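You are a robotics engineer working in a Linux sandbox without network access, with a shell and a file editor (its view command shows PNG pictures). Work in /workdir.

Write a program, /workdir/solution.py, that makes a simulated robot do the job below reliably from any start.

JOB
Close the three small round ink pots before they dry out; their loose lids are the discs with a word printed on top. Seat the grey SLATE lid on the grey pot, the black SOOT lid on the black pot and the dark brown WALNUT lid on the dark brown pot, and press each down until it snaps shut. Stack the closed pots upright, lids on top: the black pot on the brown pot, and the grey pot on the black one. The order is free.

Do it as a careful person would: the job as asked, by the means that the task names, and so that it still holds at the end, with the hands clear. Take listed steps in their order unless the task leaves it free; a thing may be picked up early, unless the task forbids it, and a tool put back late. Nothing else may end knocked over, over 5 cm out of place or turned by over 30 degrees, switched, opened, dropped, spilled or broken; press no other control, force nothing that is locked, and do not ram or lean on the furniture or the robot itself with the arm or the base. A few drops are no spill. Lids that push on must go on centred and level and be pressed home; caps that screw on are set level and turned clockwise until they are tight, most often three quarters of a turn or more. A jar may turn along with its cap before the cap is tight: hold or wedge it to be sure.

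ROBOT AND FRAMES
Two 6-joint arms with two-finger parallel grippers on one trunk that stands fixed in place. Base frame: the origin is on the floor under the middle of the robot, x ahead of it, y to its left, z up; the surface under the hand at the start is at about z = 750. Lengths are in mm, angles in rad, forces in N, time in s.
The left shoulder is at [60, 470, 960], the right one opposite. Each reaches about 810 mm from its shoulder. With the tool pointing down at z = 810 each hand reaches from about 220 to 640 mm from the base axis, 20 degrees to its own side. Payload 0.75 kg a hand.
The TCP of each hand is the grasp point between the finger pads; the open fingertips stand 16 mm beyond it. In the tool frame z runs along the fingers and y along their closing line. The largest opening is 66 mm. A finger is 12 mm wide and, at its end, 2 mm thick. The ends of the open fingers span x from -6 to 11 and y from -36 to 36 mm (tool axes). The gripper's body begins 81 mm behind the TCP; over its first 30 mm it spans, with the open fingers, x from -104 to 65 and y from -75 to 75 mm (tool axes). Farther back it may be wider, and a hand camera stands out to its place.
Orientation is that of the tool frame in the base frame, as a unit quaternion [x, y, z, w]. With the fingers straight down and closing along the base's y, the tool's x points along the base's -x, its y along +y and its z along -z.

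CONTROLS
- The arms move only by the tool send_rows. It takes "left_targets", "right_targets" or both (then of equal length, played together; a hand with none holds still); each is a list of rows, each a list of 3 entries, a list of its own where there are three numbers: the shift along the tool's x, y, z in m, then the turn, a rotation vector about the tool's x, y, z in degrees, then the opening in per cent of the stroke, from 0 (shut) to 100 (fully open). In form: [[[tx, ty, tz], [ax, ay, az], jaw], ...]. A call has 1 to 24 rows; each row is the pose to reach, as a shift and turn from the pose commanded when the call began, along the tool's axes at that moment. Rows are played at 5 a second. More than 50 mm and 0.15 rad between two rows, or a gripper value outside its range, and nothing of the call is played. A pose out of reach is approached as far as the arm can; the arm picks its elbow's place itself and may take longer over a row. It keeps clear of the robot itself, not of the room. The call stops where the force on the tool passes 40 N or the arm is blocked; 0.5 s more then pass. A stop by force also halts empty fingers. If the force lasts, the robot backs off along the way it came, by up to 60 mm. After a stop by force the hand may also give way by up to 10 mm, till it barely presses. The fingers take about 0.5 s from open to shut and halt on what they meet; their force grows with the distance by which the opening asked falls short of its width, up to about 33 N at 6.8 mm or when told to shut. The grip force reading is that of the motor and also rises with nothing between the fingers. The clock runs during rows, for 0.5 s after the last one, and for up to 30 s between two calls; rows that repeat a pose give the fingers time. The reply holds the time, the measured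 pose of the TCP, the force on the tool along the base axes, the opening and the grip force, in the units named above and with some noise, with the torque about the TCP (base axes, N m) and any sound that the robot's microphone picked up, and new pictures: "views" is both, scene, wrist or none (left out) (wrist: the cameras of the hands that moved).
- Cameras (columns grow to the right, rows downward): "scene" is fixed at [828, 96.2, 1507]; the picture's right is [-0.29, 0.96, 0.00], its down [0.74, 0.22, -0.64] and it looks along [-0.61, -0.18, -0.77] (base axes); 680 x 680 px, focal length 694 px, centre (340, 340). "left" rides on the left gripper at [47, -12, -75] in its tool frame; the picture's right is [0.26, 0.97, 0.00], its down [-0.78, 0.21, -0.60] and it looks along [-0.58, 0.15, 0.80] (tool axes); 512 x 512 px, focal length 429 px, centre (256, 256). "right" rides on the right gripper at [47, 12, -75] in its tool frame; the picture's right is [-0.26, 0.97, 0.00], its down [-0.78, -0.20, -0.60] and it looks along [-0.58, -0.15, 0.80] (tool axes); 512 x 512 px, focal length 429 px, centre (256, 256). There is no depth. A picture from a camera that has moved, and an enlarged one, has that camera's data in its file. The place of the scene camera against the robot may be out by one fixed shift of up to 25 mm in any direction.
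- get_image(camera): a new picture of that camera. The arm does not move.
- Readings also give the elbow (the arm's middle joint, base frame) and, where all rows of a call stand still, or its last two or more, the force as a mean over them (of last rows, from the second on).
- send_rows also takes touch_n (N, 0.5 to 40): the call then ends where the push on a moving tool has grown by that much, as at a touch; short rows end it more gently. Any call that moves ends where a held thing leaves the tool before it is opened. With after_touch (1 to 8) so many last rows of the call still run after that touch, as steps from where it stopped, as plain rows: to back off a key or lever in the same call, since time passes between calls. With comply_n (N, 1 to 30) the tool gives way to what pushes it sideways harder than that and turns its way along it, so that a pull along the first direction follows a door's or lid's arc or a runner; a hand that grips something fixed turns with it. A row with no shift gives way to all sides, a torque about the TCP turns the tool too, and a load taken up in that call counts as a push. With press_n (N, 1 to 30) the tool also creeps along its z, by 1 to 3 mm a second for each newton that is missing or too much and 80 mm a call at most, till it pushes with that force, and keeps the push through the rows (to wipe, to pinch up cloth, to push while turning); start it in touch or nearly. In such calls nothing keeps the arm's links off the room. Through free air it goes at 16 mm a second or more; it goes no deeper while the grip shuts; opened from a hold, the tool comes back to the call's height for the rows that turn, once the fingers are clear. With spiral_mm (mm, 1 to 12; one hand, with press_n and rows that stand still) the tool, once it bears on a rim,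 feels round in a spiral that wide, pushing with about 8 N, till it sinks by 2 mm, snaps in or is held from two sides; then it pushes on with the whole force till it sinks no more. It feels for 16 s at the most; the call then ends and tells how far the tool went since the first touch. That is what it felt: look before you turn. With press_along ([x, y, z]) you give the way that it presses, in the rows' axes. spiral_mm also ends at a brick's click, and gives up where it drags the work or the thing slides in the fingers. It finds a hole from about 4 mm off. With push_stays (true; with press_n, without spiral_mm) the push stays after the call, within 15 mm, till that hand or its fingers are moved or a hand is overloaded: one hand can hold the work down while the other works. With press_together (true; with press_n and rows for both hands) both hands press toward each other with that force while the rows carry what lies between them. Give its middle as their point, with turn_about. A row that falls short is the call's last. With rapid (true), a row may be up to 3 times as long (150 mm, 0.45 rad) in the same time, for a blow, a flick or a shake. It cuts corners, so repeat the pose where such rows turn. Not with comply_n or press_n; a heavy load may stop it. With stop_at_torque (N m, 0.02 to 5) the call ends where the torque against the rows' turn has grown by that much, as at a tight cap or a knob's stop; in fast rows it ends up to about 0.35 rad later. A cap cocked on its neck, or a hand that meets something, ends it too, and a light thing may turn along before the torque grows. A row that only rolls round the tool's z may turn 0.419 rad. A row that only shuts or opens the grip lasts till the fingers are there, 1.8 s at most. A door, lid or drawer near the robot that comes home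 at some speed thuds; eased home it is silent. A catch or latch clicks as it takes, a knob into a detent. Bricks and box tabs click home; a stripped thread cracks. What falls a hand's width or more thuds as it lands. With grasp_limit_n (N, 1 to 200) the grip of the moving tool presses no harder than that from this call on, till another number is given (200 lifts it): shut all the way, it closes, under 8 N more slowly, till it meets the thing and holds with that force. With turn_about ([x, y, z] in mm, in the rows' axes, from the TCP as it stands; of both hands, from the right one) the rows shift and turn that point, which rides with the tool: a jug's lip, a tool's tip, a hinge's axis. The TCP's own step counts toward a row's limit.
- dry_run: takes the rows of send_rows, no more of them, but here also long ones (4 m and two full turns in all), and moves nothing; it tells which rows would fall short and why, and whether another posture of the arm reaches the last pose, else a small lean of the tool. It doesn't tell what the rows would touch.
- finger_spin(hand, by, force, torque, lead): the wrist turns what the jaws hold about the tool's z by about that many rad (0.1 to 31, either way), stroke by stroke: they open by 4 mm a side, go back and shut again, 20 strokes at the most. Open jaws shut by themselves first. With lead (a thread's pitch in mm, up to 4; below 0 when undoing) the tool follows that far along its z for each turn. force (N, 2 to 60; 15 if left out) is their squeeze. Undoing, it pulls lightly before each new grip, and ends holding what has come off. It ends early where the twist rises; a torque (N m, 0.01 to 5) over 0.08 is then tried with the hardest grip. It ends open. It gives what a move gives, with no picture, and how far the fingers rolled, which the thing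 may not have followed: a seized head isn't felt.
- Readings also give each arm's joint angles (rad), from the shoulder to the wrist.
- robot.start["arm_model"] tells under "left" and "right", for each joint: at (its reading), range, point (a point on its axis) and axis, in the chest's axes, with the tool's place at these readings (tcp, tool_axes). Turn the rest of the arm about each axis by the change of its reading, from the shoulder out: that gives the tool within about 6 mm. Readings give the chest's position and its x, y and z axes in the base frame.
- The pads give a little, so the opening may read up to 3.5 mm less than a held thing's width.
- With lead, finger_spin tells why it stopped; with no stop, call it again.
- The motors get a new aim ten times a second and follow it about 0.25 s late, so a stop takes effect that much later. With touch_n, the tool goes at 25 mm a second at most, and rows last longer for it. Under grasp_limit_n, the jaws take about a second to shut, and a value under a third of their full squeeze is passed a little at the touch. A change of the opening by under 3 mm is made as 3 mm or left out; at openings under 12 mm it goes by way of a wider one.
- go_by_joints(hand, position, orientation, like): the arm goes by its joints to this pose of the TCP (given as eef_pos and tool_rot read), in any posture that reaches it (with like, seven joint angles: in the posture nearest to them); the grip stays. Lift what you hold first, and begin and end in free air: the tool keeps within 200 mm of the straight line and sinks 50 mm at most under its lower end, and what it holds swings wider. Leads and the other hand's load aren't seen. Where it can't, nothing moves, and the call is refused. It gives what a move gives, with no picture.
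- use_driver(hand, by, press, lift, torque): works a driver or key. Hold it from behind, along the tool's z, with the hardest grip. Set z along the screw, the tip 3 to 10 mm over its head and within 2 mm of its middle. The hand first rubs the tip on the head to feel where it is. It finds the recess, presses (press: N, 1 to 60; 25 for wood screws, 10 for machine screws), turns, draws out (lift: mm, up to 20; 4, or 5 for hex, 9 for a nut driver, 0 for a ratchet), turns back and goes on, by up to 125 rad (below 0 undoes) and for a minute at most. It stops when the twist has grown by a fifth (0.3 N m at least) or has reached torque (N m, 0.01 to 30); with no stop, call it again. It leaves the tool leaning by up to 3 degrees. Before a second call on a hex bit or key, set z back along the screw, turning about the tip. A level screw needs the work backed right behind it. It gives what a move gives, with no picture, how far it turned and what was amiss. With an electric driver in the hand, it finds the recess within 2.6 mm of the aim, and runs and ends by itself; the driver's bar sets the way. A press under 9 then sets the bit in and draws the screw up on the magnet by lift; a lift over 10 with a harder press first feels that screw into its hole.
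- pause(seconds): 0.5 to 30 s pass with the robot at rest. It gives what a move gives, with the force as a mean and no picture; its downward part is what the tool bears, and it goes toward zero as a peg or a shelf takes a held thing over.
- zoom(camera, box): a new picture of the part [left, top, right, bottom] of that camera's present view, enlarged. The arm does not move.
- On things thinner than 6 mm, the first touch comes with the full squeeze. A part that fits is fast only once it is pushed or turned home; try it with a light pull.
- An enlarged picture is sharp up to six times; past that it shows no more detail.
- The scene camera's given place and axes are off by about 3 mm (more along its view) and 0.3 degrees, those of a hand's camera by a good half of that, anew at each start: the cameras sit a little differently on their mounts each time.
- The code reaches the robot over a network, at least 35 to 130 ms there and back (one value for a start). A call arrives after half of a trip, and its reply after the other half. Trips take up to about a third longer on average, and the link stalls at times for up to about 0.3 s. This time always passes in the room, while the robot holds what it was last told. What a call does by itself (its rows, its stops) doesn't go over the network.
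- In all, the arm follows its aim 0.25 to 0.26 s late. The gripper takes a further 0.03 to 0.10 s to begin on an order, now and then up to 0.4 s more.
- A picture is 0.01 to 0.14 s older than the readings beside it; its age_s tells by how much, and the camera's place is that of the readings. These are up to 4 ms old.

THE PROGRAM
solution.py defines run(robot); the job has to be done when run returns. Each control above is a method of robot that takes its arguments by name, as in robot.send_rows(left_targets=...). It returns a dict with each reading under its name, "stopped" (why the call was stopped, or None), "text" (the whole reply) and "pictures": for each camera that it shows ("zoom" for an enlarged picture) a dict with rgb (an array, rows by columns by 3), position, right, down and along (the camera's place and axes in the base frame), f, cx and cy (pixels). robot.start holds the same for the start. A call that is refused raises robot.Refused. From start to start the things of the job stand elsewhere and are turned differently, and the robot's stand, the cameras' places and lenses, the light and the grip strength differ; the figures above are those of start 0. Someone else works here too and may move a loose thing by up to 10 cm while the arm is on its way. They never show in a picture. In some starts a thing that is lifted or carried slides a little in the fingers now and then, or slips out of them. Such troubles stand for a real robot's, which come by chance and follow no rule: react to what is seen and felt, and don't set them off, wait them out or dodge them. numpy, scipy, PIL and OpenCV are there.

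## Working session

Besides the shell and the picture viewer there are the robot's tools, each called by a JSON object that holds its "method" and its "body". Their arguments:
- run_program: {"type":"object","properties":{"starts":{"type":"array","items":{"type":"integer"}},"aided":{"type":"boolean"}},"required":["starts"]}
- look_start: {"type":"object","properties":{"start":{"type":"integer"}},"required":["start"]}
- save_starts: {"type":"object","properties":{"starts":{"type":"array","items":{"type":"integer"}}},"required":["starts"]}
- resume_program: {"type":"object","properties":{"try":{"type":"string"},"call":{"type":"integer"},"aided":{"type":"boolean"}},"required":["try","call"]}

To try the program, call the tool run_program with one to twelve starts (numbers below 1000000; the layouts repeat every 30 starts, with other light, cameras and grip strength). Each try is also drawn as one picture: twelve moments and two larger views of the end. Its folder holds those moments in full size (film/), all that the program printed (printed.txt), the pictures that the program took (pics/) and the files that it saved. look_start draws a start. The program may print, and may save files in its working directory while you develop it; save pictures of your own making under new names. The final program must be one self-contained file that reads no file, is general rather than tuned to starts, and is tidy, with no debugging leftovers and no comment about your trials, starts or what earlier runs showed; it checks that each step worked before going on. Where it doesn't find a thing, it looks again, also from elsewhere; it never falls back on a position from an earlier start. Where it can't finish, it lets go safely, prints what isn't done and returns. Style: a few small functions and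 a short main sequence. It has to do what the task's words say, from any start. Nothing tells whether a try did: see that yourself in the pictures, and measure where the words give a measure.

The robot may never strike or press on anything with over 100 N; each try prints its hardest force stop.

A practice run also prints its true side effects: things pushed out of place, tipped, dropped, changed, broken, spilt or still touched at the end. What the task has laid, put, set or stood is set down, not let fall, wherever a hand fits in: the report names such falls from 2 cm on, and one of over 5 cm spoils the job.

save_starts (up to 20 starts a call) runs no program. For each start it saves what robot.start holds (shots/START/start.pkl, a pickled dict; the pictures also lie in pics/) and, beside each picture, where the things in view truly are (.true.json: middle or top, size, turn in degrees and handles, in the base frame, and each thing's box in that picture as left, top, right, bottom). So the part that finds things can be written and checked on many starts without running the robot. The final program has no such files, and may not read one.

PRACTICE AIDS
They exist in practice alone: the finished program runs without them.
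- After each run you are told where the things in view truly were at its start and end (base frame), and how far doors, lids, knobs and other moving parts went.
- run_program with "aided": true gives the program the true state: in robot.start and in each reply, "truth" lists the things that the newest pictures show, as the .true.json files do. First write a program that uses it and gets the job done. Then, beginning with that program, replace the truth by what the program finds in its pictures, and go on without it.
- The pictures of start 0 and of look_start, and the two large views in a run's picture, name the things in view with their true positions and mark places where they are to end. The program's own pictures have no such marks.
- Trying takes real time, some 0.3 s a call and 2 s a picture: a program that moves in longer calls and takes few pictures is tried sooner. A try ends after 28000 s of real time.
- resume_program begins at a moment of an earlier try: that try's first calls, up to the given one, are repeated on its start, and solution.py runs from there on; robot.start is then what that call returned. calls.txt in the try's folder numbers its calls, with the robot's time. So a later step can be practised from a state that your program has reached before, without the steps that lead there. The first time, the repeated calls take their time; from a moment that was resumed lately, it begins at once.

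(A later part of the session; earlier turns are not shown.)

```bash
cd /workdir && cat dev/sol.py | sed -n 1,420p
```

```text
"""Closes three ink pots with their lids and stacks them, guided by the hands' cameras."""
import itertools
import re

import cv2
import numpy as np
from scipy.ndimage import maximum_filter, maximum_filter1d
from scipy.optimize import lsq_linear
from scipy.spatial.transform import Rotation

STEPS = [("walnut lid", "walnut pot"), ("soot lid", "soot pot"), ("slate lid", "slate pot"),
         ("soot lid", "walnut lid"), ("slate lid", "soot lid")]
ATTEMPTS = 24
POT_SIZE = {"walnut": (21.4, 15.6), "soot": (21.4, 18.0), "slate": (20.4, 14.0)}  # radius, height
WARMTH = {"walnut": 0.10, "soot": 0.03, "slate": -0.025}  # red minus blue, against the table
WORD_HEIGHT = {"walnut": 3.8, "soot": 6.5, "slate": 5.1}
WORD_LENGTH, LID_HEIGHT, LID_OVERLAP = 25.0, 7.0, 5.0

TABLE, CARRY, NEAR, FAR = 750.0, 32.0, 130.0, 330.0  # the table; heights over it to carry and to look from
LOOKOUTS = [("left", 450, 140), ("right", 450, -140), ("right", 520, -280), ("right", 400, 0), ("left", 540, 20),
            ("left", 500, 280), ("left", 340, 200), ("right", 340, -280), ("right", 560, -100)]

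JOINTS = [0, 1, 3, 4, 5, 6]
STIFFNESS = np.array([43, 265, 227, 10, 37, 10]) * 1e3  # N mm / rad
PLAY = np.array([[-2, -30, -5, -2, -6, -2], [2, 9, 9, 2, 2, 2]]) * 1e-3  # lag of each joint, either way
SAG = np.array([0, -6, 0, 0, 0, 0]) * 1e-5  # its change for each mm of reach past 500
DOWNWARD = np.array([[-1, 0, 0, -1, -1, -1], [1, 1, 1, 1, 0, 1]])  # bounds on the joints' steps in a descent
WRIST, REACH, JAW = 200.0, 575.0, 56.0
TIP = np.array([3.0, 0.0, 16.0])
FINGER_EDGES = np.array([[(7, 0, 15.9), (-1, 0, 16.2)], [(-2.2, 0, 13), (-4.65, 0, -15)], [(8.05, 4, 14), (9.9, 13, 0)],
                         [(7, 0, 16), (-1, 0, 16)], [(-2.57, 0, 13), (-8.48, 0, -15)], [(8.05, 4, 14), (10.2, 13, 0)]])
FINGER = np.array([(8, 0, 16), (8, 3, 16), (-2.3, 0, 16), (-13, 0, -40), (-13, 30, -40), (16, 36, -38), (22, 0, -40)])
PALM = np.array([(65, y, -81) for y in range(-75, 76, 25)])

UP = np.array([0.0, 0.0, 1.0])
FALLEN = [(14, UP), (38, UP)] + [(9, np.array([0.39 * np.cos(a), 0.39 * np.sin(a), 0.92])) for a in range(6)]  # level, axis
RNG = np.random.default_rng(0)


class Trouble(Exception):
    """A step went wrong in a way that a new attempt may mend."""


# Geometry

def unit(v):
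    return v / np.linalg.norm(v, axis=-1, keepdims=True)


def apart(a, b):
    return np.linalg.norm((np.asarray(a) - b)[..., :2], axis=-1)


def along(eye, point, z):
    """Where the ray from the eye through a point has the height z."""
    return eye + (point - eye) * (z - eye[2]) / (point[2] - eye[2])


def turn(vector):
    return Rotation.from_rotvec(vector).as_matrix()


def rotvec(rot):
    return Rotation.from_matrix(rot).as_rotvec()


def tool_frame(yaw, lean):
    return turn([0, 0, yaw]) @ turn([0, -lean, 0]) @ np.diag([-1.0, 1.0, -1.0])


def between(a, b, mm, rad):
    """Evenly spaced poses after a up to b."""
    twist = rotvec(b[1] @ a[1].T)
    count = int(max(np.linalg.norm(b[0] - a[0]) / mm, np.linalg.norm(twist) / rad)) + 1
    return [(a[0] + t * (b[0] - a[0]), turn(t * twist) @ a[1]) for t in np.arange(1, count + 1) / count]


def profile_of(pile):
    """Radius and height of each corner of the uppermost pot and lid of a pile, from the bottom up."""
    rows, z = [], 0.0
    for colour, kind in map(str.split, pile):
        r, h = POT_SIZE[colour]
        if kind == "pot":
            rows = [(r - .4, z), (r, z + 1)]
            z += h
            rows += [(r - a, z - b) for a, b in ((0, 6.2), (.8, 5.1), (2.25, 4.2), (2.25, 1.6), (3.1, .6), (3.9, 0))]
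        else:
            rows, z = rows[:-4], max(z - LID_OVERLAP, 0)
            rows += [(r + a, z + b) for a, b in ((.55, 0), (.75, 1), (.75, 5), (.65, 6), (.3, LID_HEIGHT))]
            z += LID_HEIGHT
    return np.array(rows)


def rings(profile, base, up):
    across = unit(np.cross([0, 1, 0], up))
    angle = np.linspace(0, 2 * np.pi, 72, endpoint=False)
    out = np.outer(np.cos(angle), across) + np.outer(np.sin(angle), np.cross(up, across))
    return base + profile[:, 0, None, None] * out + profile[:, 1, None, None] * up, out


# Seeing

class View:
    """A picture with its camera's place; 'tones' holds its brightness and two hues, 'free' what is not hidden."""

    def __init__(self, picture, eye, axes):
        self.eye, self.axes = eye, axes
        self.f, self.centre = picture["f"], np.array([picture["cx"], picture["cy"]]) - 0.5
        rgb = picture["rgb"].astype(np.float32)
        r, g, b = np.moveaxis(rgb / (np.median(rgb[::4, ::4], axis=(0, 1)) + 5), 2, 0)
        self.tones = cv2.GaussianBlur(np.dstack([(r + g + b) / 3, 2 * (r - g), 2 * (b - g)]), (0, 0), 1.0)
        self.free = np.zeros(g.shape, np.uint8)
        self.free[4:-4, 4:-4] = 1

    def pixels(self, points):
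        local = (points - self.eye) @ self.axes
        return self.centre + self.f * local[..., :2] / np.maximum(local[..., 2:], 1)

    def scale(self, point):
        return self.f / max((point - self.eye) @ self.axes[:, 2], 30)

    def hide(self, points):
        hull = cv2.convexHull(np.clip(self.pixels(points), -9e3, 9e3).astype(np.int32))
        cv2.fillConvexPoly(self.free, hull, 0)
        cv2.polylines(self.free, [hull], True, 0, int(1.5 * self.scale(points[0])) + 1)


def sample(image, pixels):
    pixels = pixels.astype(np.float32)
    return cv2.remap(image, pixels[..., 0], pixels[..., 1], cv2.INTER_LINEAR)


def visible_edges(profile, base, up, eye):
    """Points on the corners of a turned body that the eye sees, their tangents and their weights."""
    points, out = rings(profile, base, up)
    ray = eye - points
    side = np.diff(np.vstack([[0, profile[0, 1]], profile, [0, profile[-1, 1]]]), axis=0)
    normal = side[:, 1, None, None] * out - side[:, 0, None, None] * up
    below, above = (ray * normal[:-1]).sum(-1) > 0, (ray * normal[1:]).sum(-1) > 0
    reach = (profile[:, 1, None, None] - profile[:, 1, None]) / (ray @ up)
    hit = points + reach[..., None] * ray - base - profile[:, 1, None, None, None] * up
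    through = np.linalg.norm(hit, axis=-1) < profile[:, 0, None, None] - 0.02
    seen = (below | above) & ~(through & (reach > 0)).any(0)
    outline = (below != above) & ~(through & (reach < 0)).any(0)
    bend = np.abs(np.diff(np.arctan2(side[:, 1], side[:, 0])))[:, None]
    seen &= outline | ((bend > 0.3) & (profile[:, 1:] > profile[0, 1] + 2))
    return points[seen], np.broadcast_to(np.cross(up, out), points.shape)[seen], np.where(outline, 1, 0.4)[seen]


def edge_scan(view, points, tangents, width):
    """Edge strength across each point's edge, where that is in view, and how shifting the point moves it."""
    at = view.pixels(points)
    along = unit(view.pixels(points + 0.1 * tangents) - at)
    across = along[:, ::-1] * [1, -1]
    lines = at[:, None] + np.arange(-width - 1, width + 1.1, 0.5)[:, None] * across[:, None]
    tones = np.mean([sample(view.tones, lines + k * along[:, None]) for k in (-4, -2, 0, 2, 4)], axis=0)
    strength = np.linalg.norm(tones[:, 4:] - tones[:, :-4], axis=2)
    free = -maximum_filter1d(-sample(view.free, lines).astype(int), 9, axis=1)[:, 2:-2]
    noise = np.median(strength[free > 0]) if free.any() else 0
    moves = np.stack([((view.pixels(points + 0.01 * e) - at) * across).sum(1) / 0.01 for e in np.eye(3)], 1)
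    return np.maximum(strength - noise, 0), free, moves


def align(view, edges, width, jacobian, precision, pull, tries):
    """The small motion that lays a model's edges on the picture's, and how well they fit then (0 to 1)."""
    points, tangents, weight = edges
    strength, free, moves = edge_scan(view, points, tangents, width)
    J = jacobian(points, moves)
    peak = (strength == maximum_filter1d(strength, 7, axis=1)) * free * strength / (strength + 0.04)
    peak[:, [0, -1]] = 0
    row, col = np.nonzero(peak > 0.1)
    if len(row) < 20:
        return np.zeros(len(pull)), 0.0
    a, b, c = (strength[row, col + k] for k in (-1, 0, 1))
    offset = (col + 0.5 * (a - c) / np.minimum(a - 2 * b + c, -1e-6)) / 2 - width
    worth = peak[row, col] * weight[row]
    steps = np.arange(peak.shape[1]) / 2 - width
    table = np.zeros_like(peak)
    np.maximum.at(table, row, worth[:, None] * np.exp(-0.5 * ((steps - offset[:, None]) / 1.2) ** 2))

    def merit(x):
        cols = np.clip(np.rint((x @ J.T + width) * 2).astype(int), 0, len(steps) - 1)
        return table[np.arange(len(J)), cols].sum(1) - 0.5 * np.einsum("ni,ij,nj->n", x - pull, precision, x - pull)

    def polish(x):
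        for spread in (1.5, 1.0, 1.0, 0.8):
            w = worth * np.exp(-0.5 * ((offset - J[row] @ x) / spread) ** 2)
            x = np.linalg.solve(J[row].T @ (J[row] * w[:, None]) + precision, J[row].T @ (w * offset) + precision @ pull)
        return x

    seeds = np.zeros((1, len(pull)))
    if tries:
        draw = RNG.choice(len(row), (tries, len(pull)), p=worth ** 3 / (worth ** 3).sum())
        Jd = J[row[draw]]
        rhs = np.einsum("nki,nk->ni", Jd, offset[draw]) + precision @ pull
        drawn = np.linalg.solve(np.einsum("nki,nkj->nij", Jd, Jd) + precision, rhs[..., None])[..., 0]
        seeds = np.vstack([seeds, pull, drawn[np.argsort(-merit(drawn))[:12]]])
    fits = np.array([polish(x) for x in seeds])
    merits = merit(fits)
    return fits[merits.argmax()], merits.max() / max(weight @ free[:, len(steps) // 2], 15)


def fit_body(view, profile, base, up, spread, tilt_spread):
    """Place, axis and goodness of fit of a turned body; the spreads say how far base and up may be off."""
    precision = np.diag(1 / np.r_[np.broadcast_to(spread, 3), tilt_spread, tilt_spread] ** 2)
    base0, up0 = base, up
    for reach, tries in ((5, 3000), (2, 1500), (0.7, 0), (0.7, 0)):
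        x, score = align(view, visible_edges(profile, base, up, view.eye), int(reach * view.scale(base)) + 3,
                         lambda points, moves: np.c_[moves, np.cross(points - base, moves)[:, :2]],
                         precision, np.r_[base0 - base, np.cross(up, up0)[:2]], tries)
        base, up = base + x[:3], turn(np.r_[x[3:], 0]) @ up
    return base, up, score


def round_spots(view, middle, span, height, radius=21.5, grid=1.5):
    """Votes and places of upright cylinders that may stand within span of middle, best first."""
    pad = int(radius / grid) + 2
    steps = grid * np.arange(-pad - int(span / grid), pad + int(span / grid) + 1)
    X, Y = np.meshgrid(middle[0] + steps, middle[1] + steps, indexing="ij")
    tones = cv2.GaussianBlur(view.tones, (0, 0), max(0.1, 0.6 * grid * view.scale(middle) - 1))
    slopes = []
    for z in (middle[2], middle[2] + height):
        pixels = view.pixels(np.dstack([X, Y, np.full_like(X, z)]))
        free = cv2.erode(sample(view.free, pixels), np.ones((3, 3)))[..., None]
        gx, gy = (cv2.Sobel(sample(tones, pixels), -1, 1 - k, k, scale=0.125) * free for k in (1, 0))
        slopes.append(((gx * gx - gy * gy).sum(2), 2 * (gx * gy).sum(2)))
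    X, Y, votes = X[pad:-pad, pad:-pad], Y[pad:-pad, pad:-pad], 0
    for angle in np.linspace(0, 2 * np.pi, 36, endpoint=False):
        c, s = np.cos(angle), np.sin(angle)
        i, j = pad + round(radius * c / grid), pad + round(radius * s / grid)
        part = np.s_[i:i - 2 * pad, j:j - 2 * pad]
        foot, top = (np.sqrt(np.maximum(a[part] * (c * c - s * s) + b[part] * 2 * c * s, 0)) for a, b in slopes)
        edge = np.where((view.eye[0] - X) * c + (view.eye[1] - Y) * s > 0, foot, top)
        votes = votes + edge / (edge + 0.04) / 36
    peaks = np.argwhere((votes == maximum_filter(votes, int(14 / grid))) & (votes >= min(0.3, votes.max())))
    return sorted(((votes[i, j], np.array([X[i, j], Y[i, j], middle[2]])) for i, j in peaks), key=lambda p: -p[0])


def find_body(view, profile, near, axis, tilt_spread):
    """Fits a turned body that stands within 20 mm of near."""
    foot, shoulder = profile[0, 1], profile[profile[:, 0] > profile[0, 0], 1].max() + 1
    spots = [spot - foot * UP for _, spot in round_spots(view, near + foot * UP, 20, shoulder - foot)]
    fits = []
    for start in [spots[0], near] + spots[1:3]:
        base, up, score = fit_body(view, profile, start, axis, 10, tilt_spread)
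        fits.append((score - 0.012 * abs(base[2] - near[2]), (base, up, score)))
        if fits[-1][0] > 0.5:
            break
    return max(fits, key=lambda fit: fit[0])[1]


def read_word(view, centre, up):
    """The colour whose name is most like the print on a disc, and how like it is (up to 1)."""
    x, y = np.meshgrid(np.arange(-14, 14.1, 0.4), np.arange(-4.4, 4.5, 0.4))
    out = rings(np.zeros((1, 2)), centre, up)[1][[0, 18]]
    spun = (x - 1j * y).ravel() * np.exp(1j * np.radians(np.arange(0, 360, 2)))[:, None]
    grey = cv2.GaussianBlur(view.tones[..., 0], (0, 0), 0.15 * view.scale(centre))
    seen = sample(grey, view.pixels(centre + np.dstack([spun.real, spun.imag]) @ out))
    seen = seen - seen.mean(1, keepdims=True)
    seen = seen / (np.linalg.norm(seen, axis=1, keepdims=True) + 0.1)
    likeness = {}
    for colour, height in WORD_HEIGHT.items():
        word = cv2.putText(np.zeros((300, 900), np.uint8), colour.upper(), (150, 200), cv2.FONT_HERSHEY_COMPLEX, 4, 255, 11)
        left, top, w, h = cv2.boundingRect(word)
        sx, sy = w / WORD_LENGTH, h / height
        word = cv2.GaussianBlur(word.astype(np.float32), (0, 0), 0.3 * sx, sigmaY=0.3 * sy)
        prints = np.array([sample(word, np.dstack([left + w / 2 + (x + dx) * sx, top + h / 2 + (y + dy) * sy])).ravel()
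                           for dx, dy in itertools.product(np.arange(-1.2, 1.3, 0.4), repeat=2)])
        likeness[colour] = (seen @ unit(prints - prints.mean(1, keepdims=True)).T).max()
    return max(likeness.items(), key=lambda item: item[1])


def warmth(view, profile, base, up):
    """Red minus blue on the top and the neck of an open pot."""
    points, out = rings(np.vstack([profile[-1] * [0.6, 1], profile[-4:-2].mean(0)]), base, up)
    tones = np.median(sample(view.tones, view.pixels(points[:, out @ (view.eye - base) > 0])), axis=1)
    return np.mean(tones[:, 1] - tones[:, 2]) / 2


def identify(view, spot, piles, rests, tilt_spread):
    """Which pile, resting in one of these ways, shows its top at spot: its merit, parts, place and axis, or None."""
    matches = []
    for pile, (level, axis) in itertools.product(piles, rests):
        profile, (colour, kind) = profile_of(pile), pile[-1].split()
        near = along(view.eye, spot, TABLE + level + profile[-1, 1]) - profile[-1, 1] * axis
        base, up, score = find_body(view, profile, near, axis, tilt_spread)
        word, likeness = read_word(view, base + profile[-1, 1] * up, up)
        if kind == "lid" and word == colour and likeness > 0.55 and score > 0.35:
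            matches.append((score + likeness, pile, base, up))
        elif kind == "pot" and likeness < 0.5:
            merit = score - abs(warmth(view, profile, base, up) - WARMTH[colour])
            if merit > 0.38:
                matches.append((merit, pile, base, up))
    return max(matches, key=lambda match: match[0], default=None)


# Moving

class Hand:
    """One arm. Its soft joints trail their command, and 'skew' is how its tool lies askew of the readings."""

    def __init__(self, robot, side):
        self.robot, self.side, self.sign = robot, side, 1 if side == "left" else -1
        model, chest = robot.start["arm_model"][side], np.array(robot.start["chest position"])
        self.q0 = np.array(model["at"])[JOINTS]
        self.pivots, self.axes = np.array(model["point"])[JOINTS] + chest, unit(np.array(model["axis"])[JOINTS])
        self.home = np.array(model["tcp"]) + chest, turn(rotvec(np.transpose(model["tool_axes"])))
        self.shoulder = np.r_[self.pivots[0, :2], self.pivots[1, 2]]
        self.skew, self.skew_spread = np.eye(3), 0.06
        self.play, self.lead, self.way = PLAY.copy(), np.zeros(6), np.zeros(6)
        self.jaw, self.load, self.loose_lids = 100.0, None, 0
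        self.read(robot.start)
        self.command = self.pos, self.read_rot
        self.eye = np.array([47.2, -12.4 * self.sign, -75.2])
        self.optics = turn([0, 0, -0.2591 * self.sign]) @ np.array([[0, -.8026, -.5965], [1, 0, 0], [0, -.5965, .8026]])
        self.find_camera(robot.start["pictures"][side])

    @property
    def rot(self):
        return self.read_rot @ self.skew

    def forward(self, q):
        rot, shift, axes, pivots = np.eye(3), np.zeros(3), [], []
        for axis, pivot, step in zip(self.axes, self.pivots, turn(self.axes * (q - self.q0)[:, None])):
            axes.append(rot @ axis)
            pivots.append(rot @ pivot + shift)
            shift, rot = shift + rot @ (pivot - step @ pivot), rot @ step
        pos = rot @ self.home[0] + shift
        return pos, rot @ self.home[1], np.c_[np.cross(axes, pos - np.array(pivots)), axes].T

    def inverse(self, pos, rot, q):
        weights = np.array([1, 1, 1, 200, 200, 200])
        for _ in range(40):
            at, facing, J = self.forward(q)
            miss, J = weights * np.r_[pos - at, rotvec(rot @ facing.T)], weights[:, None] * J
            if np.abs(miss).max() < 0.01:
                break
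            step = np.linalg.solve(J.T @ J + 10 * np.eye(6), J.T @ miss)
            q = q + step / max(1, np.abs(step).max() / 0.3)
        return q

    def bearing(self, point):
        return np.arctan2(*(point - self.shoulder)[1::-1])

    def stretch(self, pos, rot):
        return np.linalg.norm(pos - WRIST * rot[:, 2] - self.shoulder)

    def read(self, reply):
        self.reply, self.opening = reply, reply[self.side + "_opening"]
        self.pos = np.array(reply[self.side + "_eef_pos"])
        self.read_rot = Rotation.from_quat(reply[self.side + "_tool_rot"]).as_matrix()
        self.q = self.inverse(self.pos, self.read_rot, np.array(reply[self.side + "_joint angles"])[JOINTS])

    def send(self, joint_path, settle=2):
        poses = [self.command]
        for q in joint_path:
            poses += between(poses[-1], self.forward(q)[:2], 48, 0.145)
        poses = poses[1:] + poses[-1:] * settle
        for first in range(0, len(poses), 24):
            (at, facing), part = self.command, poses[first:first + 24]
            rows = [[((p - at) @ facing / 1000).tolist(), np.degrees(rotvec(facing.T @ r)).tolist(), self.jaw]
                    for p, r in part]
            self.read(self.robot.send_rows(**{self.side + "_targets": rows}))
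            self.command = part[-1]
            sounds = re.findall(r"\w+", self.reply["text"])
            self.loose_lids += sounds.count("pop") - sounds.count("snap")
            if self.reply["stopped"]:
                self.command, self.lead, self.way = (self.pos, self.read_rot), np.zeros(6), np.zeros(6)
                raise Trouble(self.reply["stopped"])

    def follow(self, joint_path, free):
        """Leads each joint along the path by its lag, which it learns on moves through free air."""
        q, commands = self.q, []
        for new in joint_path:
            way, q = np.where(np.abs(new - q) > 8e-4, np.sign(new - q), self.way), new
            self.lead = np.where(way == self.way, self.lead, np.where(way > 0, self.play[1], self.play[0]))
            self.way = way
            commands.append(q + self.lead + SAG * (apart(self.forward(q)[0], self.shoulder) - 500))
        self.send(commands)
        if free:
            self.lead = self.lead + q - self.q
            learnt = self.play + 0.35 * (self.lead - self.play) * (self.way == [[-1], [1]])
            self.play = np.clip(learnt, PLAY - 0.015, PLAY + 0.015)

    def move(self, *goals, pace=30, free=True):
        path = [self.q]
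        for start, goal in zip([(self.pos, self.rot), *goals], goals):
            for pos, rot in between(start, goal, pace, 0.12):
                path.append(self.inverse(pos, rot @ self.skew.T, path[-1]))
        self.follow(path[1:], free)

    def lower(self, pos, rot, free=True):
        """A short, exact step down: none of the big joints turns back, so their lag stays as it is."""
        weights = np.array([1, 1, 1, 60, 60, 60])
        miss = weights * np.r_[pos - self.pos, rotvec(rot @ self.rot.T)]
        step = lsq_linear(weights[:, None] * self.forward(self.q)[2], miss, DOWNWARD, method="bvls").x
        self.follow([self.q + step / 2, self.q + step], free)

    def slope(self, goal, gap):
        """The way to the point, gap above a goal, from which the joints come down on it without turning back."""
        slant = (645 - min(apart(goal, self.shoulder), REACH)) / 450
        return gap * UP + np.clip(slant * (gap - 3), 0, 8) * unit((goal - self.shoulder) * [1, 1, 0])

    def travel(self, pos, rot):
        """Takes the empty hand to a pose, well above all that stands on the table."""
        high = TABLE + 110
        self.move((np.r_[self.pos[:2], max(self.pos[2], high)], self.rot), (np.r_[pos[:2], max(pos[2], high)], rot),
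                  (pos, rot), pace=45)

    def park(self):
        place = np.array([300, 430 * self.sign, TABLE + 230])
        if apart(self.pos, place) > 30:
            self.travel(place, tool_frame(0, 0))

    def grip(self, width):
        self.jaw = float(np.clip(width / 0.66, 0, 100))
        self.send([], settle=4)

    def press_shut(self):
        """Pushes the load straight down, harder each time; tells whether every loose lid was heard to snap."""
```

```bash
cd /workdir && cat dev/sol.py | sed -n 420,900p
```

```text
        """Pushes the load straight down, harder each time; tells whether every loose lid was heard to snap."""
        rest, give = self.inverse(*self.command, self.q), -self.forward(self.q)[2][2] / STIFFNESS
        for newtons in (12, 18, 26):
            if self.loose_lids > 0 and self.check_load() and self.load_tilt() < 0.17:
                self.send([rest + share * newtons * give for share in (0.3, 0.6, 0.8, 1, 1, 1, 1, 1, 1, 1, 0.5, 0)])
        return self.loose_lids <= 0

    def find_camera(self, picture):
        """Puts the camera where it has to be for the open fingertips to look as they do."""
        ends = FINGER_EDGES + [0, self.opening / 2, 0]
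        ends[:, :, 1] *= np.repeat([-self.sign, self.sign], 3)[:, None]
        points = np.linspace(ends[:, 0], ends[:, 1], 10).reshape(-1, 3)
        edges, eye = (points, np.tile(unit(ends[:, 1] - ends[:, 0]), (10, 1)), np.ones(60)), self.eye
        for width, tries in ((25, 1500), (4, 0), (4, 0)):
            shift, score = align(View(picture, eye, self.optics), edges, width, lambda _, moves: moves,
                                 np.eye(3) / 9, np.zeros(3), tries)
            eye = eye - shift
        if score > 0.5:
            self.eye = eye

    def view(self, picture):
        view = View(picture, self.pos + self.rot @ self.eye, self.rot @ self.optics)
        for side in (-1, 1):
            view.hide(self.pos + ((FINGER + [0, self.opening / 2, 0]) * [1, side, 1]) @ self.rot.T)
        return view

    def look(self):
        return self.view(self.robot.get_image(camera=self.side)["pictures"][self.side])

    def close_up(self, point, radius=36):
        local = ((point - self.pos) @ self.rot - self.eye) @ self.optics
        half = np.clip(429 * radius * np.linalg.norm(local) / local[2] ** 2, 43, 256)
        middle = np.clip(256 + 429 * local[:2] / local[2], half, 512 - half)
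        box = np.rint(np.r_[middle - half, middle + half]).astype(int).tolist()
        return self.view(self.robot.zoom(camera=self.side, box=box)["pictures"]["zoom"])

    def overlook(self, point, height):
        """Goes to where the point shows midway between the fingertips."""
        for lean in np.arange(0, 0.8, 0.02):
            rot = tool_frame(self.bearing(point) if height == NEAR else -0.26 * self.sign, lean)
            ray = rot @ (TIP - self.eye)
            pos = point + ray * height / ray[2] - rot @ TIP
            if self.stretch(pos, rot) < REACH:
                break
        self.travel(pos, rot)

    def level(self, seen, axis=UP):
        """Learns the tool's skew from how a known axis is seen; returns what that does to places just seen."""
        fix, pos = turn(np.cross(seen, axis)), self.pos
        self.skew, self.skew_spread = self.read_rot.T @ fix @ self.rot, 0.02
        return lambda point: pos + fix @ (point - pos)

    def sight(self, profile, base, axis=UP, rough=False):
        """The exact place of a thing that should stand at base."""
        view = self.close_up(base + profile[[0, -1], 1].mean() * UP, 36 + 10 * rough)
        if rough:
            base, seen, score = find_body(view, profile, base, axis, self.skew_spread)
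        else:
            base, seen, score = fit_body(view, profile, base, axis, 3, self.skew_spread)
        if score < 0.36:
            raise Trouble("it is not where it was")
        return self.level(seen, axis)(base)

    def holds(self):
        return self.opening > 2 * self.load[0][0, 0] - 7

    def check_load(self):
        """Sees how the held thing sits in the fingers; returns the view with that thing masked."""
        if not self.holds():
            raise Trouble("nothing is in the fingers")
        profile, base, up = self.load
        view = self.close_up(self.load_place() - 3 * UP, 42)
        base, up, score = fit_body(view, profile, self.load_place(), self.rot @ up, 4, 0.1)
        if score < 0.4:
            raise Trouble("it has slid in the fingers")
        self.load = profile, (base - self.pos) @ self.rot, up @ self.rot
        view.hide(rings(profile, base, up)[0].reshape(-1, 3))
        return view

    def load_pose(self, base, rot):
        """The pose near rot that holds the load level with its foot at base."""
        rot = turn(np.cross(rot @ self.load[2], UP)) @ rot
        return base - rot @ self.load[1], rot

    def load_place(self):
        return self.pos + self.rot @ self.load[1]

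    def load_tilt(self):
        return apart(self.rot @ self.load[2], 0)

    def seat(self, top, rot, slack):
        """Lowers the load to a hair over a point and presses shut what is loose; tells whether that worked."""
        loose = self.loose_lids
        for gap in (12, 7, 4, 2, 1, 0.5):
            self.lower(*self.load_pose(top + self.slope(top, gap), rot))
            self.check_load()
            miss = self.load_place() - top
            if miss[2] < 2.5 + 20 * self.load_tilt():
                break
        if self.loose_lids == loose and (apart(miss, 0) > slack or miss[2] > 6 or self.load_tilt() > 0.07):
            return False
        if self.loose_lids > 0:
            self.lower(*self.load_pose(top - 3 * loose * UP, rot), free=False)
        return self.press_shut() or not loose

    def sink(self):
        self.move(self.load_pose(np.r_[self.load_place()[:2], TABLE], self.rot), pace=5, free=False)

    def release(self):
        self.load = None
        self.grip(JAW)
        self.move((self.pos + 35 * UP, self.rot), pace=12)


def grasp_pose(base, profile, rot, axis=UP):
    """The pose with the fingertips just above the lower edge of a pile's lid."""
    sine, tilt = -rot[2, 0], turn(np.cross(UP, axis))
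    height = max(profile[-1, 1] - LID_HEIGHT - 3, 1) + (5 - 3 * sine) * sine + 4 * apart(axis, 0)
    return base + tilt @ (height * UP - rot @ (TIP + [3 * sine, 0, 0])), tilt @ rot


# The job

class Desk:
    """What stands where. A pile is a list of parts from the bottom up and goes by the name of its top part."""

    def __init__(self, robot):
        self.hands = {side: Hand(robot, side) for side in ("left", "right")}
        self.piles = {f"{colour} {kind}": [f"{colour} {kind}"] for colour in POT_SIZE for kind in ("lid", "pot")}
        self.places, self.axes, self.others, self.ground = {}, {}, [], []
        self.taken, self.vain_searches = None, 0

    def profile(self, name):
        return profile_of(self.piles[name])

    def use(self, side):
        self.hands["left" if side == "right" else "right"].park()
        return self.hands[side]

    def nearest(self, name):
        return self.use(min(self.hands, key=lambda side: apart(self.hands[side].shoulder, self.places[name])))

    def recognise(self, hand, spot, found):
        """What stands at a spot; a lid that has gone missing may also lie on or lean against another thing."""
        view = hand.close_up(spot, 44)
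        missing = [pile for name, pile in self.piles.items()
                   if self.taken and name.endswith("lid") and name not in self.places | found]
        return identify(view, spot, self.piles.values(), [(0, UP)], hand.skew_spread) \
            or identify(view, spot, missing, FALLEN, 0.15)

    def scan(self, hand, point, height):
        """Looks at the table round a point and notes all that it can name there."""
        middle, span = np.r_[point[:2], TABLE], 110 if height == NEAR else 300
        hand.overlook(middle, height)
        view, tallest = hand.look(), max(self.profile(name)[-1, 1] for name in self.piles)
        tops = [(votes, foot + h * UP) for h in {10, tallest - 2} for votes, foot in round_spots(view, middle, span, h)]
        self.others = [other for other in self.others if apart(other, point) > 60]
        tried, found = [], {}
        for votes, top in [(0.6, point)] * (height == NEAR) + sorted(tops, key=lambda top: -top[0]):
            spot = along(view.eye, top, TABLE + 10)
            if votes > 0.58 and len(tried) < 12 and all(apart(spot, other) > room for other, room in tried):
                match = self.recognise(hand, spot, found)
                if match is None:
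                    tried.append((spot, 20))
                    self.others += [spot] * bool(votes > 0.7)
                else:
                    name = match[1][-1]
                    tried.append((along(view.eye, match[2] + self.profile(name)[-1, 1] * UP, TABLE + 10), 36))
                    found[name] = max(match, found.get(name, (0,)), key=lambda match: match[0])
        self.note(hand, found)

    def note(self, hand, found):
        upright = {name: axis for name, (*_, axis) in found.items() if apart(axis, 0) < 0.03 + 2.5 * hand.skew_spread}
        correct = hand.level(unit(np.median(list(upright.values()), axis=0))) if upright else np.copy
        for name, (*_, base, axis) in found.items():
            self.places[name], self.axes[name] = correct(base), UP if name in upright else axis
            self.others = [other for other in self.others if apart(other, base) > 36]

    def find(self, *names):
        for side, x, y in LOOKOUTS:
            if not all(name in self.places for name in names):
                self.scan(self.use(side), np.array([x, y, TABLE]), FAR)
        for name in names:
            if name not in self.places:
                self.vain_searches += 1
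                raise Trouble(f"the {name} is nowhere to be seen")

    def inspect(self, hand, name):
        """Makes sure from close by that a pile is about where it was, and whole."""
        old, pile = self.places.pop(name), self.piles[name]
        self.scan(hand, old + self.profile(name)[-1, 1] * UP, NEAR)
        if name not in self.places or apart(self.places[name], old) > 45:
            self.scan(hand, old, FAR)
            if name in self.places or len(pile) < 3:
                raise Trouble(f"the {name} is not where it was")
        if len(pile) > 1 and (name not in self.places or self.places[name][2] < TABLE - 6):
            cut = -2 if len(pile) > 2 else -1
            self.piles.update({name: pile[cut:], pile[cut - 1]: pile[:cut]})
            self.places.update({name: old, pile[cut - 1]: old})
            raise Trouble(f"the {name} has come off")
        self.ground.append(self.places[name])

    def obstacles(self, *but):
        piles = [(*place[:2], TABLE + self.profile(name)[-1, 1]) for name, place in self.places.items() if name not in but]
        return np.array(piles + [(*other[:2], TABLE + 20) for other in self.others] + [(0, 0, 0)])

    def posture(self, hand, profile, bases, obstacles):
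        """The cost of the best way to hold a pile at all these places with one lean, and the tool's frames."""
        edge = np.linspace(FINGER[[1, 2]], FINGER[[5, 4]], 8).reshape(-1, 3) + [0, JAW / 2, 0]
        hull, plans = np.vstack([edge, edge * [1, -1, 1], PALM]), []

        def rate(base, lean, swing):
            pos, rot = grasp_pose(base, profile, tool_frame(hand.bearing(base) + swing, lean))
            points = (pos + hull @ rot.T)[:, None]
            gap = np.maximum(apart(points, obstacles) - 22, points[..., 2] - obstacles[:, 2]).min()
            stretch = hand.stretch(pos, rot)
            wrist_bend = 0.65 + 0.002 * (stretch - 445) - lean
            return (max(stretch - REACH, 0) / 5) ** 2 + (max(12 - gap, 0) / 5) ** 2 + (max(0.3 - wrist_bend, 0) / 0.15) ** 2 \
                + 0.5 * swing ** 2, rot

        for lean in np.arange(0, 0.8, 0.04):
            best = [min((rate(base, lean, swing) for swing in np.arange(-1.4, 1.41, 0.175)), key=lambda r: r[0])
                    for base in bases]
            plans.append(((lean / 0.3) ** 2 + sum(cost for cost, _ in best), [rot for _, rot in best]))
        return min(plans, key=lambda plan: plan[0])

    def free_spot(self, name, cost):
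        """A place between those where things have stood that is well clear of all other things."""
        corners = self.ground + list(self.places.values())
        spots = np.vstack([np.linspace(a, b, 9) for a, b in itertools.combinations_with_replacement(corners, 2)])
        room = apart(spots[:, None], self.obstacles(name)).min(1)
        return np.r_[spots[np.argmin(cost(spots) + 8 * np.maximum(80 - room, 0)), :2], TABLE]

    def hover(self, hand, name, rot):
        """Takes the open fingers over a pile and measures its place from there."""
        profile, axis = self.profile(name), self.axes[name]
        pos, rot = grasp_pose(self.places[name], profile, rot, axis)
        hand.travel(pos + hand.slope(pos, 30), rot)
        self.places[name] = hand.sight(profile, self.places[name], axis, rough=True)

    def pick(self, hand, name, rot):
        hand.jaw = JAW / 0.66
        self.hover(hand, name, rot)
        profile, base, axis = self.profile(name), self.places[name], self.axes[name]
        for gap in (14, 8, 3, 0, 0):
            pos, facing = grasp_pose(base, profile, rot, axis)
            hand.lower(pos + hand.slope(base, gap), facing)
            base = hand.sight(profile, base, axis)
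            if hand.pos[2] < grasp_pose(base, profile, rot, axis)[0][2] + 0.7:
                break
        hand.load = profile, (base - hand.pos) @ hand.rot * [1, 0, 1], axis @ hand.rot
        self.taken = hand, name, base
        hand.grip(0)
        hand.move((hand.pos + max(TABLE + CARRY - base[2], 12) * UP, facing), pace=10)
        hand.check_load()

    def carry(self, hand, name, goal, rot):
        """Carries the load in short legs, low over the table and higher only where a pile is in the way."""
        obstacles = self.obstacles(name)
        for place, facing in between((hand.load_place(), hand.rot), (goal, rot), 40, 0.4)[:-1]:
            over = obstacles[:, 2] + 11 - np.maximum(apart(obstacles, place) - 90, 0)
            hand.move(hand.load_pose(np.r_[place[:2], max(TABLE + CARRY, over.max())], facing), pace=14)
            if not hand.holds():
                raise Trouble("nothing is in the fingers")
        hand.move(hand.load_pose(goal, rot), pace=10)

    def set_down(self, hand, name, spot, rot=None):
        if rot is None:
            rot = self.posture(hand, self.profile(name), [spot], self.obstacles(name))[1][0]
        spot = np.r_[spot[:2], min(self.taken[2][2], TABLE + 2)]
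        self.carry(hand, name, spot + CARRY * UP, rot)
        hand.loose_lids = 0
        for gap in (20, 10, 4, 1):
            hand.lower(*hand.load_pose(spot + gap * UP, rot))
            if hand.load_place()[2] > spot[2] + gap + 7:
                self.others.append(spot)
                raise Trouble("something stands in the way")
        self.places[name] = hand.load_place()
        hand.press_shut()
        hand.release()

    def sight_under(self, hand, name, target, rot):
        """Carries the load to where the target's near side shows under it; tells whether the target is there."""
        profile, base, ahead = self.profile(target), self.places[target], -unit(rot[:, 0] * [1, 1, 0])
        for shift in (0, 9):
            self.carry(hand, name, base + profile[-1, 1] * UP + hand.slope(base, 18) + shift * ahead, rot)
            seen, _, score = fit_body(hand.check_load(), profile, base, UP, (1.5, 1.5, 0.7), 0.005)
            if score > 0.33:
                self.places[target] = seen
                return True
        return False

    def join(self, name, target):
        self.piles[name] = self.piles.pop(target) + self.piles[name]
        self.places[name] = self.places.pop(target)

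    def set_down_shut(self, hand, lid, pot, rot):
        """Sets down a pot that has come along with its lid, which shows that the lid is fast."""
        self.join(lid, pot)
        profile, (_, base, up) = self.profile(lid), hand.load
        hand.load = profile, base - (profile[-1, 1] - LID_HEIGHT) * up, up
        self.set_down(hand, lid, self.places[lid], rot)

    def put_on(self, hand, name, target, rot):
        """Seats the load on the target, and lifts it for a new try where that does not work."""
        hand.loose_lids = closing = int(target.endswith("pot"))
        for tries, slack in enumerate((2, 2.5, 3, 3, 4)):
            if not self.sight_under(hand, name, target, rot):
                if closing and tries:
                    return self.set_down_shut(hand, name, target, rot)
                raise Trouble(f"the {target} is not where it was")
            if hand.seat(self.places[target] + self.profile(target)[-1, 1] * UP, rot, slack):
                self.join(name, target)
                hand.release()
                self.places[name] = hand.sight(self.profile(name), self.places[name], rough=True)
                return
        raise Trouble(f"the {name} does not go on")

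    def move_aside(self, hand, name, cost):
        """Moves a pile to the free spot of least cost."""
        self.scan(hand, self.free_spot(name, cost), NEAR)
        self.inspect(hand, name)
        spot = self.free_spot(name, cost)
        self.pick(hand, name, self.posture(hand, self.profile(name), [self.places[name], spot], self.obstacles(name))[1][0])
        self.set_down(hand, name, spot)

    def transfer(self, name, target):
        """Puts a pile on the target, or on a spot that both hands reach where one hand alone cannot do it."""
        self.find(name, target)

        def plan(hand):
            goal = self.places[target] + self.profile(target)[-1, 1] * UP
            return self.posture(hand, self.profile(name), [self.places[name], goal], self.obstacles(name, target))

        def reach(spots):
            return np.max([apart(spots, hand.shoulder) for hand in self.hands.values()], axis=0)

        cost, side = min((plan(hand)[0], side) for side, hand in self.hands.items())
        for part in (name, target):
            movable = "walnut pot" not in self.piles[part]
            if cost > 4 and movable and reach(self.places[part]) > reach(self.free_spot(part, reach)) + 20:
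                return self.move_aside(self.nearest(part), part, reach)
        hand = self.use(side)
        self.inspect(hand, name)
        if self.places[name][2] > TABLE + 7 or self.axes[name] is not UP:
            if target.endswith("lid") and self.axes[name] is UP and apart(self.places[name], self.places[target]) < 7:
                return self.join(name, target)
            return self.move_aside(hand, name, lambda spots: apart(spots, self.places[name]))
        self.inspect(hand, target)
        frames = plan(hand)[1]
        self.hover(hand, target, frames[1])
        skew = hand.skew
        self.pick(hand, name, frames[0])
        hand.skew = skew
        self.put_on(hand, name, target, frames[1])

    def free_hands(self):
        """Puts back what a hand still holds after a step that failed, or notes where it was lost."""
        if self.taken and self.taken[0].load:
            hand, name, origin = self.taken
            self.places[name] = np.r_[hand.load_place()[:2], TABLE]
            if not hand.holds():
                return hand.release()
            hand.move((hand.pos + np.clip(TABLE + CARRY - hand.load_place()[2], 10, 30) * UP, hand.rot), pace=8, free=False)
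            self.set_down(hand, name, self.free_spot(name, lambda spots: apart(spots, origin)))

    def steps_left(self):
        return [(name, target) for name, target in STEPS if target in self.piles]

    def work(self):
        """Does the next step; returns True once there is none and the finished stack has been seen."""
        self.free_hands()
        if self.steps_left():
            self.transfer(*self.steps_left()[0])
            return False
        self.find("slate lid")
        self.inspect(self.nearest("slate lid"), "slate lid")
        return True


def attempt(robot, action):
    try:
        return action()
    except (Trouble, robot.Refused) as trouble:
        print("Trouble:", trouble)


def run(robot):
    desk = Desk(robot)
    done = any(attempt(robot, desk.work) for _ in range(ATTEMPTS) if desk.vain_searches < 3)
    for _ in range(3):
        attempt(robot, desk.free_hands)
    for hand in desk.hands.values():
        for action in [hand.sink, hand.release, hand.park] if hand.load else [hand.park]:
            attempt(robot, action)
    for name, target in desk.steps_left():
        print(f"Not done: the {name} is not on the {target}.")
    print("The pots are closed and stacked." if done else "The finished stack was not seen.")
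```

```bash
cd /workdir && cat dev/wrap.py; cat dev/faults.json; cat solution.py; cat dev/su.py
```

```text
"""Development wrapper: logs what sol.py does."""
import numpy as np, cv2, pickle, functools, traceback, time
import sol
np.set_printoptions(precision=1, suppress=True, linewidth=220)
LOG=[]; IMS=[]; DATA=[]; ST={'truth':{},'clock':0,'pic':None,'calls':0,'ctx':[]}
def fmt(x):
    if isinstance(x,(float,np.floating)): return '%.2f'%x
    return str(x)
def note(*a): LOG.append('%6.1f #%d '%(ST['clock'],ST['calls'])+' '.join(map(fmt,a)))
def T(name):
    c,k=name.split(); t=ST['truth'].get(c+' ink pot'+(' lid' if k=='lid' else ''))
    return t and (t['centre'][:2],t['foot_top_z'],t['tilt'])
def draw(v,items,label,size=200):
    rgb=v.rgb.astype(float); im=(255*(rgb/max(120,np.percentile(rgb,99))).clip(0,1)**.6).astype(np.uint8).copy()
    cs,_=cv2.findContours(v.free.copy(),cv2.RETR_LIST,cv2.CHAIN_APPROX_SIMPLE); cv2.drawContours(im,cs,-1,(0,120,255),1)
    for prof,b,u in items:
        P,_,w=sol.visible_edges(prof,b,u,v.eye)
        for q,ww in zip(v.pixels(P),w): cv2.circle(im,tuple(np.rint(np.clip(q,-2000,2000)*8).astype(int)),12,(0,255,0) if ww==1 else (255,0,255),-1,cv2.LINE_AA,3)
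    cv2.putText(im,label,(6,500),0,1,(255,255,0),2)
    return im
import json
FAULTS=[]
def fault(r,k,kw,out):
    if k!='send_rows': return out
    for F in FAULTS:
        if F.get('done') or list(ST.get('names',[]))!=F['step']: continue
        if F['kind']=='deaf' and 'snap' in out['text']:
            F['done']=1; out['text']=out['text'].replace('snap','xxxx'); note('FAULT deaf')
        if F['kind']=='slip' and F['ctx'] in ST['ctx']:
            F['n']-=1
            if F['n']<=0:
                F['done']=1; key=list(kw)[0]; note('FAULT slip')
                out=r.send_rows(**{key:[[[0,0,0],[0,0,0],80]]*4+[[[0,0,0],[0,0,0],0]]*4})
    return out
class Proxy:
    def __init__(s,r): s.r=r; s.start=r.start; s.Refused=r.Refused
    def __getattr__(s,k):
        f=getattr(s.r,k)
        def g(**kw):
            out=f(**kw); out=fault(s.r,k,kw,out); ST['calls']+=1; ST['clock']=out.get('clock',ST['clock'])
            for t in out.get('truth',[]):
                o=ST['truth'].get(t['name']); ST['truth'][t['name']]=t
                held=any(c in ST['ctx'] for c in('pick','put_on','set_down'))
                if o and 'ink pot' in t['name'] and np.linalg.norm(np.subtract(t['centre'][:2],o['centre'][:2]))>8 and not(held and t['name'].split()[0]==ST['names'][0].split()[0]): note('MOVED',t['name'],o['centre'],t['centre'])
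            if k not in('zoom','get_image'):
                ex=[l for l in out['text'].split('\n') if not l.startswith(('left','right','chest','clock','stops so'))]
                if ex or out['stopped']: note('TEXT',ex,out['stopped'])
            return out
        return g
def patch(o,n,after=None,before=None):
    f=getattr(o,n)
    @functools.wraps(f)
    def g(*a,**k):
        if before: before(*a,**k)
        ST['ctx'].append(n)
        try: r=f(*a,**k)
        except sol.Trouble as e:
            if not hasattr(e,'logged'): e.logged=1; note('TROUBLE in',n,':',e)
            raise
        finally: ST['ctx'].pop()
        if after: after(r,*a,**k)
        return r
    setattr(o,n,g)
def keep(s,picture,*a): s.rgb=picture['rgb']; s.picture=picture; s.call=ST['calls']
patch(sol.View,'__init__',before=keep)
def on_fit(r,v,prof,b,u,*a):
    if 'identify' in ST['ctx']: return
    note('   fit',ST['ctx'][-1] if ST['ctx'] else '','h%.0f'%prof[-1,1],r[0],'d',r[0]-b,'tilt',np.degrees(r[1][:2]),'score',r[2])
    save(v,[(prof,r[0],r[1])],'%s %.2f'%(ST['ctx'][-1][:7],r[2]),dict(kind=ST['ctx'][-1],prof=prof,b0=b,u0=u,fit=r))
def save(v,items,label,d):
    cv2.imwrite('f%03d_%s.jpg'%(v.call,d['kind'][:5]),draw(v,items,'#%d '%v.call+label)[:,:,::-1])
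    DATA.append(dict(d,call=v.call,pic={k:(cv2.imencode('.png',x)[1] if k=='rgb' else x) for k,x in v.picture.items()},eye=v.eye,axes=v.axes,free=cv2.imencode('.png',v.free)[1]))
patch(sol,'fit_body',on_fit)
def on_id(r,v,near,piles,*a):
    if not len(piles): return
    note('   id',near,*(['none'] if r is None else [r[1],r[2],np.degrees(r[3][:2]),'merit',r[0],T(r[1][-1])]))
    save(v,[] if r is None else [(sol.profile_of(r[1]),r[2],r[3])],'none' if r is None else '%s %.2f'%(r[1][-1],r[0]),dict(kind='id',near=near,piles=[list(p) for p in piles],match=r,args=a))
patch(sol,'identify',on_id)
H,D=sol.Hand,sol.Desk
patch(H,'move',lambda r,h,*g,**k:note('  move',h.side,g[-1][0],'err',h.pos-g[-1][0],'q5 %.2f'%h.q[4],'F',np.array(h.reply[h.side+'_ft_force']).round(),'open',h.opening,*[T(n) for n in ST.get('names',[]) if 'put_on' in ST['ctx']]))
patch(D,'transfer',before=lambda d,*a:ST.update(names=a))
patch(H,'lower',lambda r,h,p,R,**k:note('  lower',h.side,p,'err',h.pos-p,'rot',np.degrees(sol.rotvec(h.rot@R.T)),'F',np.array(h.reply[h.side+'_ft_force']).round(),*[T(n) for n in ST.get('names',[]) if 'put_on' in ST['ctx']]))
patch(H,'press_shut')
patch(H,'send',lambda r,h,*a,**k:note('  press',h.load_place(),'F',np.array(h.reply[h.side+'_ft_force']).round(),*[T(n) for n in ST.get('names',[])]) if ST['ctx'][-1:]==['press_shut'] else 0)
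patch(H,'grip',lambda r,h,w:note('  grip',w,h.opening,h.reply[h.side+'_finger_force']))
patch(H,'check_load',lambda r,h:note('   load',h.load[1],np.degrees(h.load[2][:2]),'open',h.opening))
patch(D,'posture',lambda r,d,h,p,b,o:note(' posture',h.side,'cost',r[0],'lean',np.degrees(np.arcsin(-r[1][0][2,0])),'swing',np.degrees([np.arctan2(-R[1,0],-R[0,0])-h.bearing(x) for R,x in zip(r[1],b)]).round(),'rho',np.array([sol.apart(x,h.shoulder) for x in b]).round()))
for n in('scan','inspect','hover','pick','carry','set_down','sight_under','put_on','transfer','find','move_aside','free_hands','set_down_shut'):
    if hasattr(D,n): patch(D,n,before=lambda d,*a,n=n,**k:note('='*(n=='transfer')*5+n.upper(),*[getattr(x,'side',x) for x in a if np.ndim(x)<2 and not callable(x)]))
patch(H,'sight'); patch(H,'seat')
JL=[]
_send=H.send
def send(h,path,settle=2):
    q0,c0=h.q,h.inverse(*h.command,h.q)
    try: _send(h,path,settle)
    finally: JL.append(dict(side=h.side,ctx=list(ST['ctx']),call=ST['calls'],q0=q0,c0=c0,path=np.array(path),lead=h.lead.copy(),q=h.q,J=h.forward(h.q)[2],play=h.play.copy(),F=h.reply[h.side+'_ft_force']))
H.send=send
def main(robot):
    t0=time.process_time()
    import os
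    FAULTS[:]=json.load(open('/workdir/dev/faults.json')).get(os.path.basename(os.getcwd()).split('start')[-1],[]); note('cwd',os.getcwd(),len(FAULTS))
    try: sol.run(Proxy(robot))
    finally:
        note('END cpu',time.process_time()-t0)
        open('log.txt','w').write('\n'.join(LOG)+'\n'); pickle.dump(DATA,open('data.pkl','wb')); pickle.dump(JL,open('joints.pkl','wb'))
{"15": [{"kind": "deaf", "step": ["walnut lid", "walnut pot"]}, {"kind": "slip", "step": ["soot lid", "soot pot"], "ctx": "sight_under", "n": 1}, {"kind": "slip", "step": ["soot lid", "walnut lid"], "ctx": "sight_under", "n": 2}], "16": [{"kind": "slip", "step": ["walnut lid", "walnut pot"], "ctx": "seat", "n": 2}, {"kind": "deaf", "step": ["slate lid", "slate pot"]}, {"kind": "slip", "step": ["slate lid", "soot lid"], "ctx": "seat", "n": 1}], "28": [{"kind": "deaf", "step": ["walnut lid", "walnut pot"]}, {"kind": "slip", "step": ["slate lid", "slate pot"], "ctx": "seat", "n": 1}, {"kind": "slip", "step": ["soot lid", "walnut lid"], "ctx": "seat", "n": 1}], "17": [{"kind": "slip", "step": ["walnut lid", "walnut pot"], "ctx": "pick", "n": 7}, {"kind": "slip", "step": ["slate lid", "soot lid"], "ctx": "sight_under", "n": 3}]}import sys
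sys.path.insert(0,'/workdir/dev')
import wrap
def run(robot):
    wrap.main(robot)
import sys,re,glob,numpy as np
for d in sorted(glob.glob('runs/%s_*'%sys.argv[1]),key=lambda d:int(d.split('start')[1])):
    try: L=open(d+'/log.txt').read().split('\n')
    except FileNotFoundError: print(d,'no log'); continue
    snaps=[]; n=0
    for l in L:
        if 'PUT_ON' in l: n=0
        if 'heard: snap' in l: snaps.append(n+1)
        if '  press' in l: n+=1
    F=max(np.linalg.norm(np.array(m.split(),float)) for m in re.findall(r'F \[([^\]]*)\]','\n'.join(L)))
    print('==',d[5:],L[-2].strip(),'snaps',snaps,'maxF %.0f'%F,'|',open(d+'/printed.txt').read().strip().split('\n')[-1][:80])
    for l in [l for l in L if any(k in l for k in("TROUBLE","MOVED","FAULT","_SHUT")) or ('TEXT' in l and "['heard: snap'] None" not in l)][:14]: print('  ',l[:170])
```

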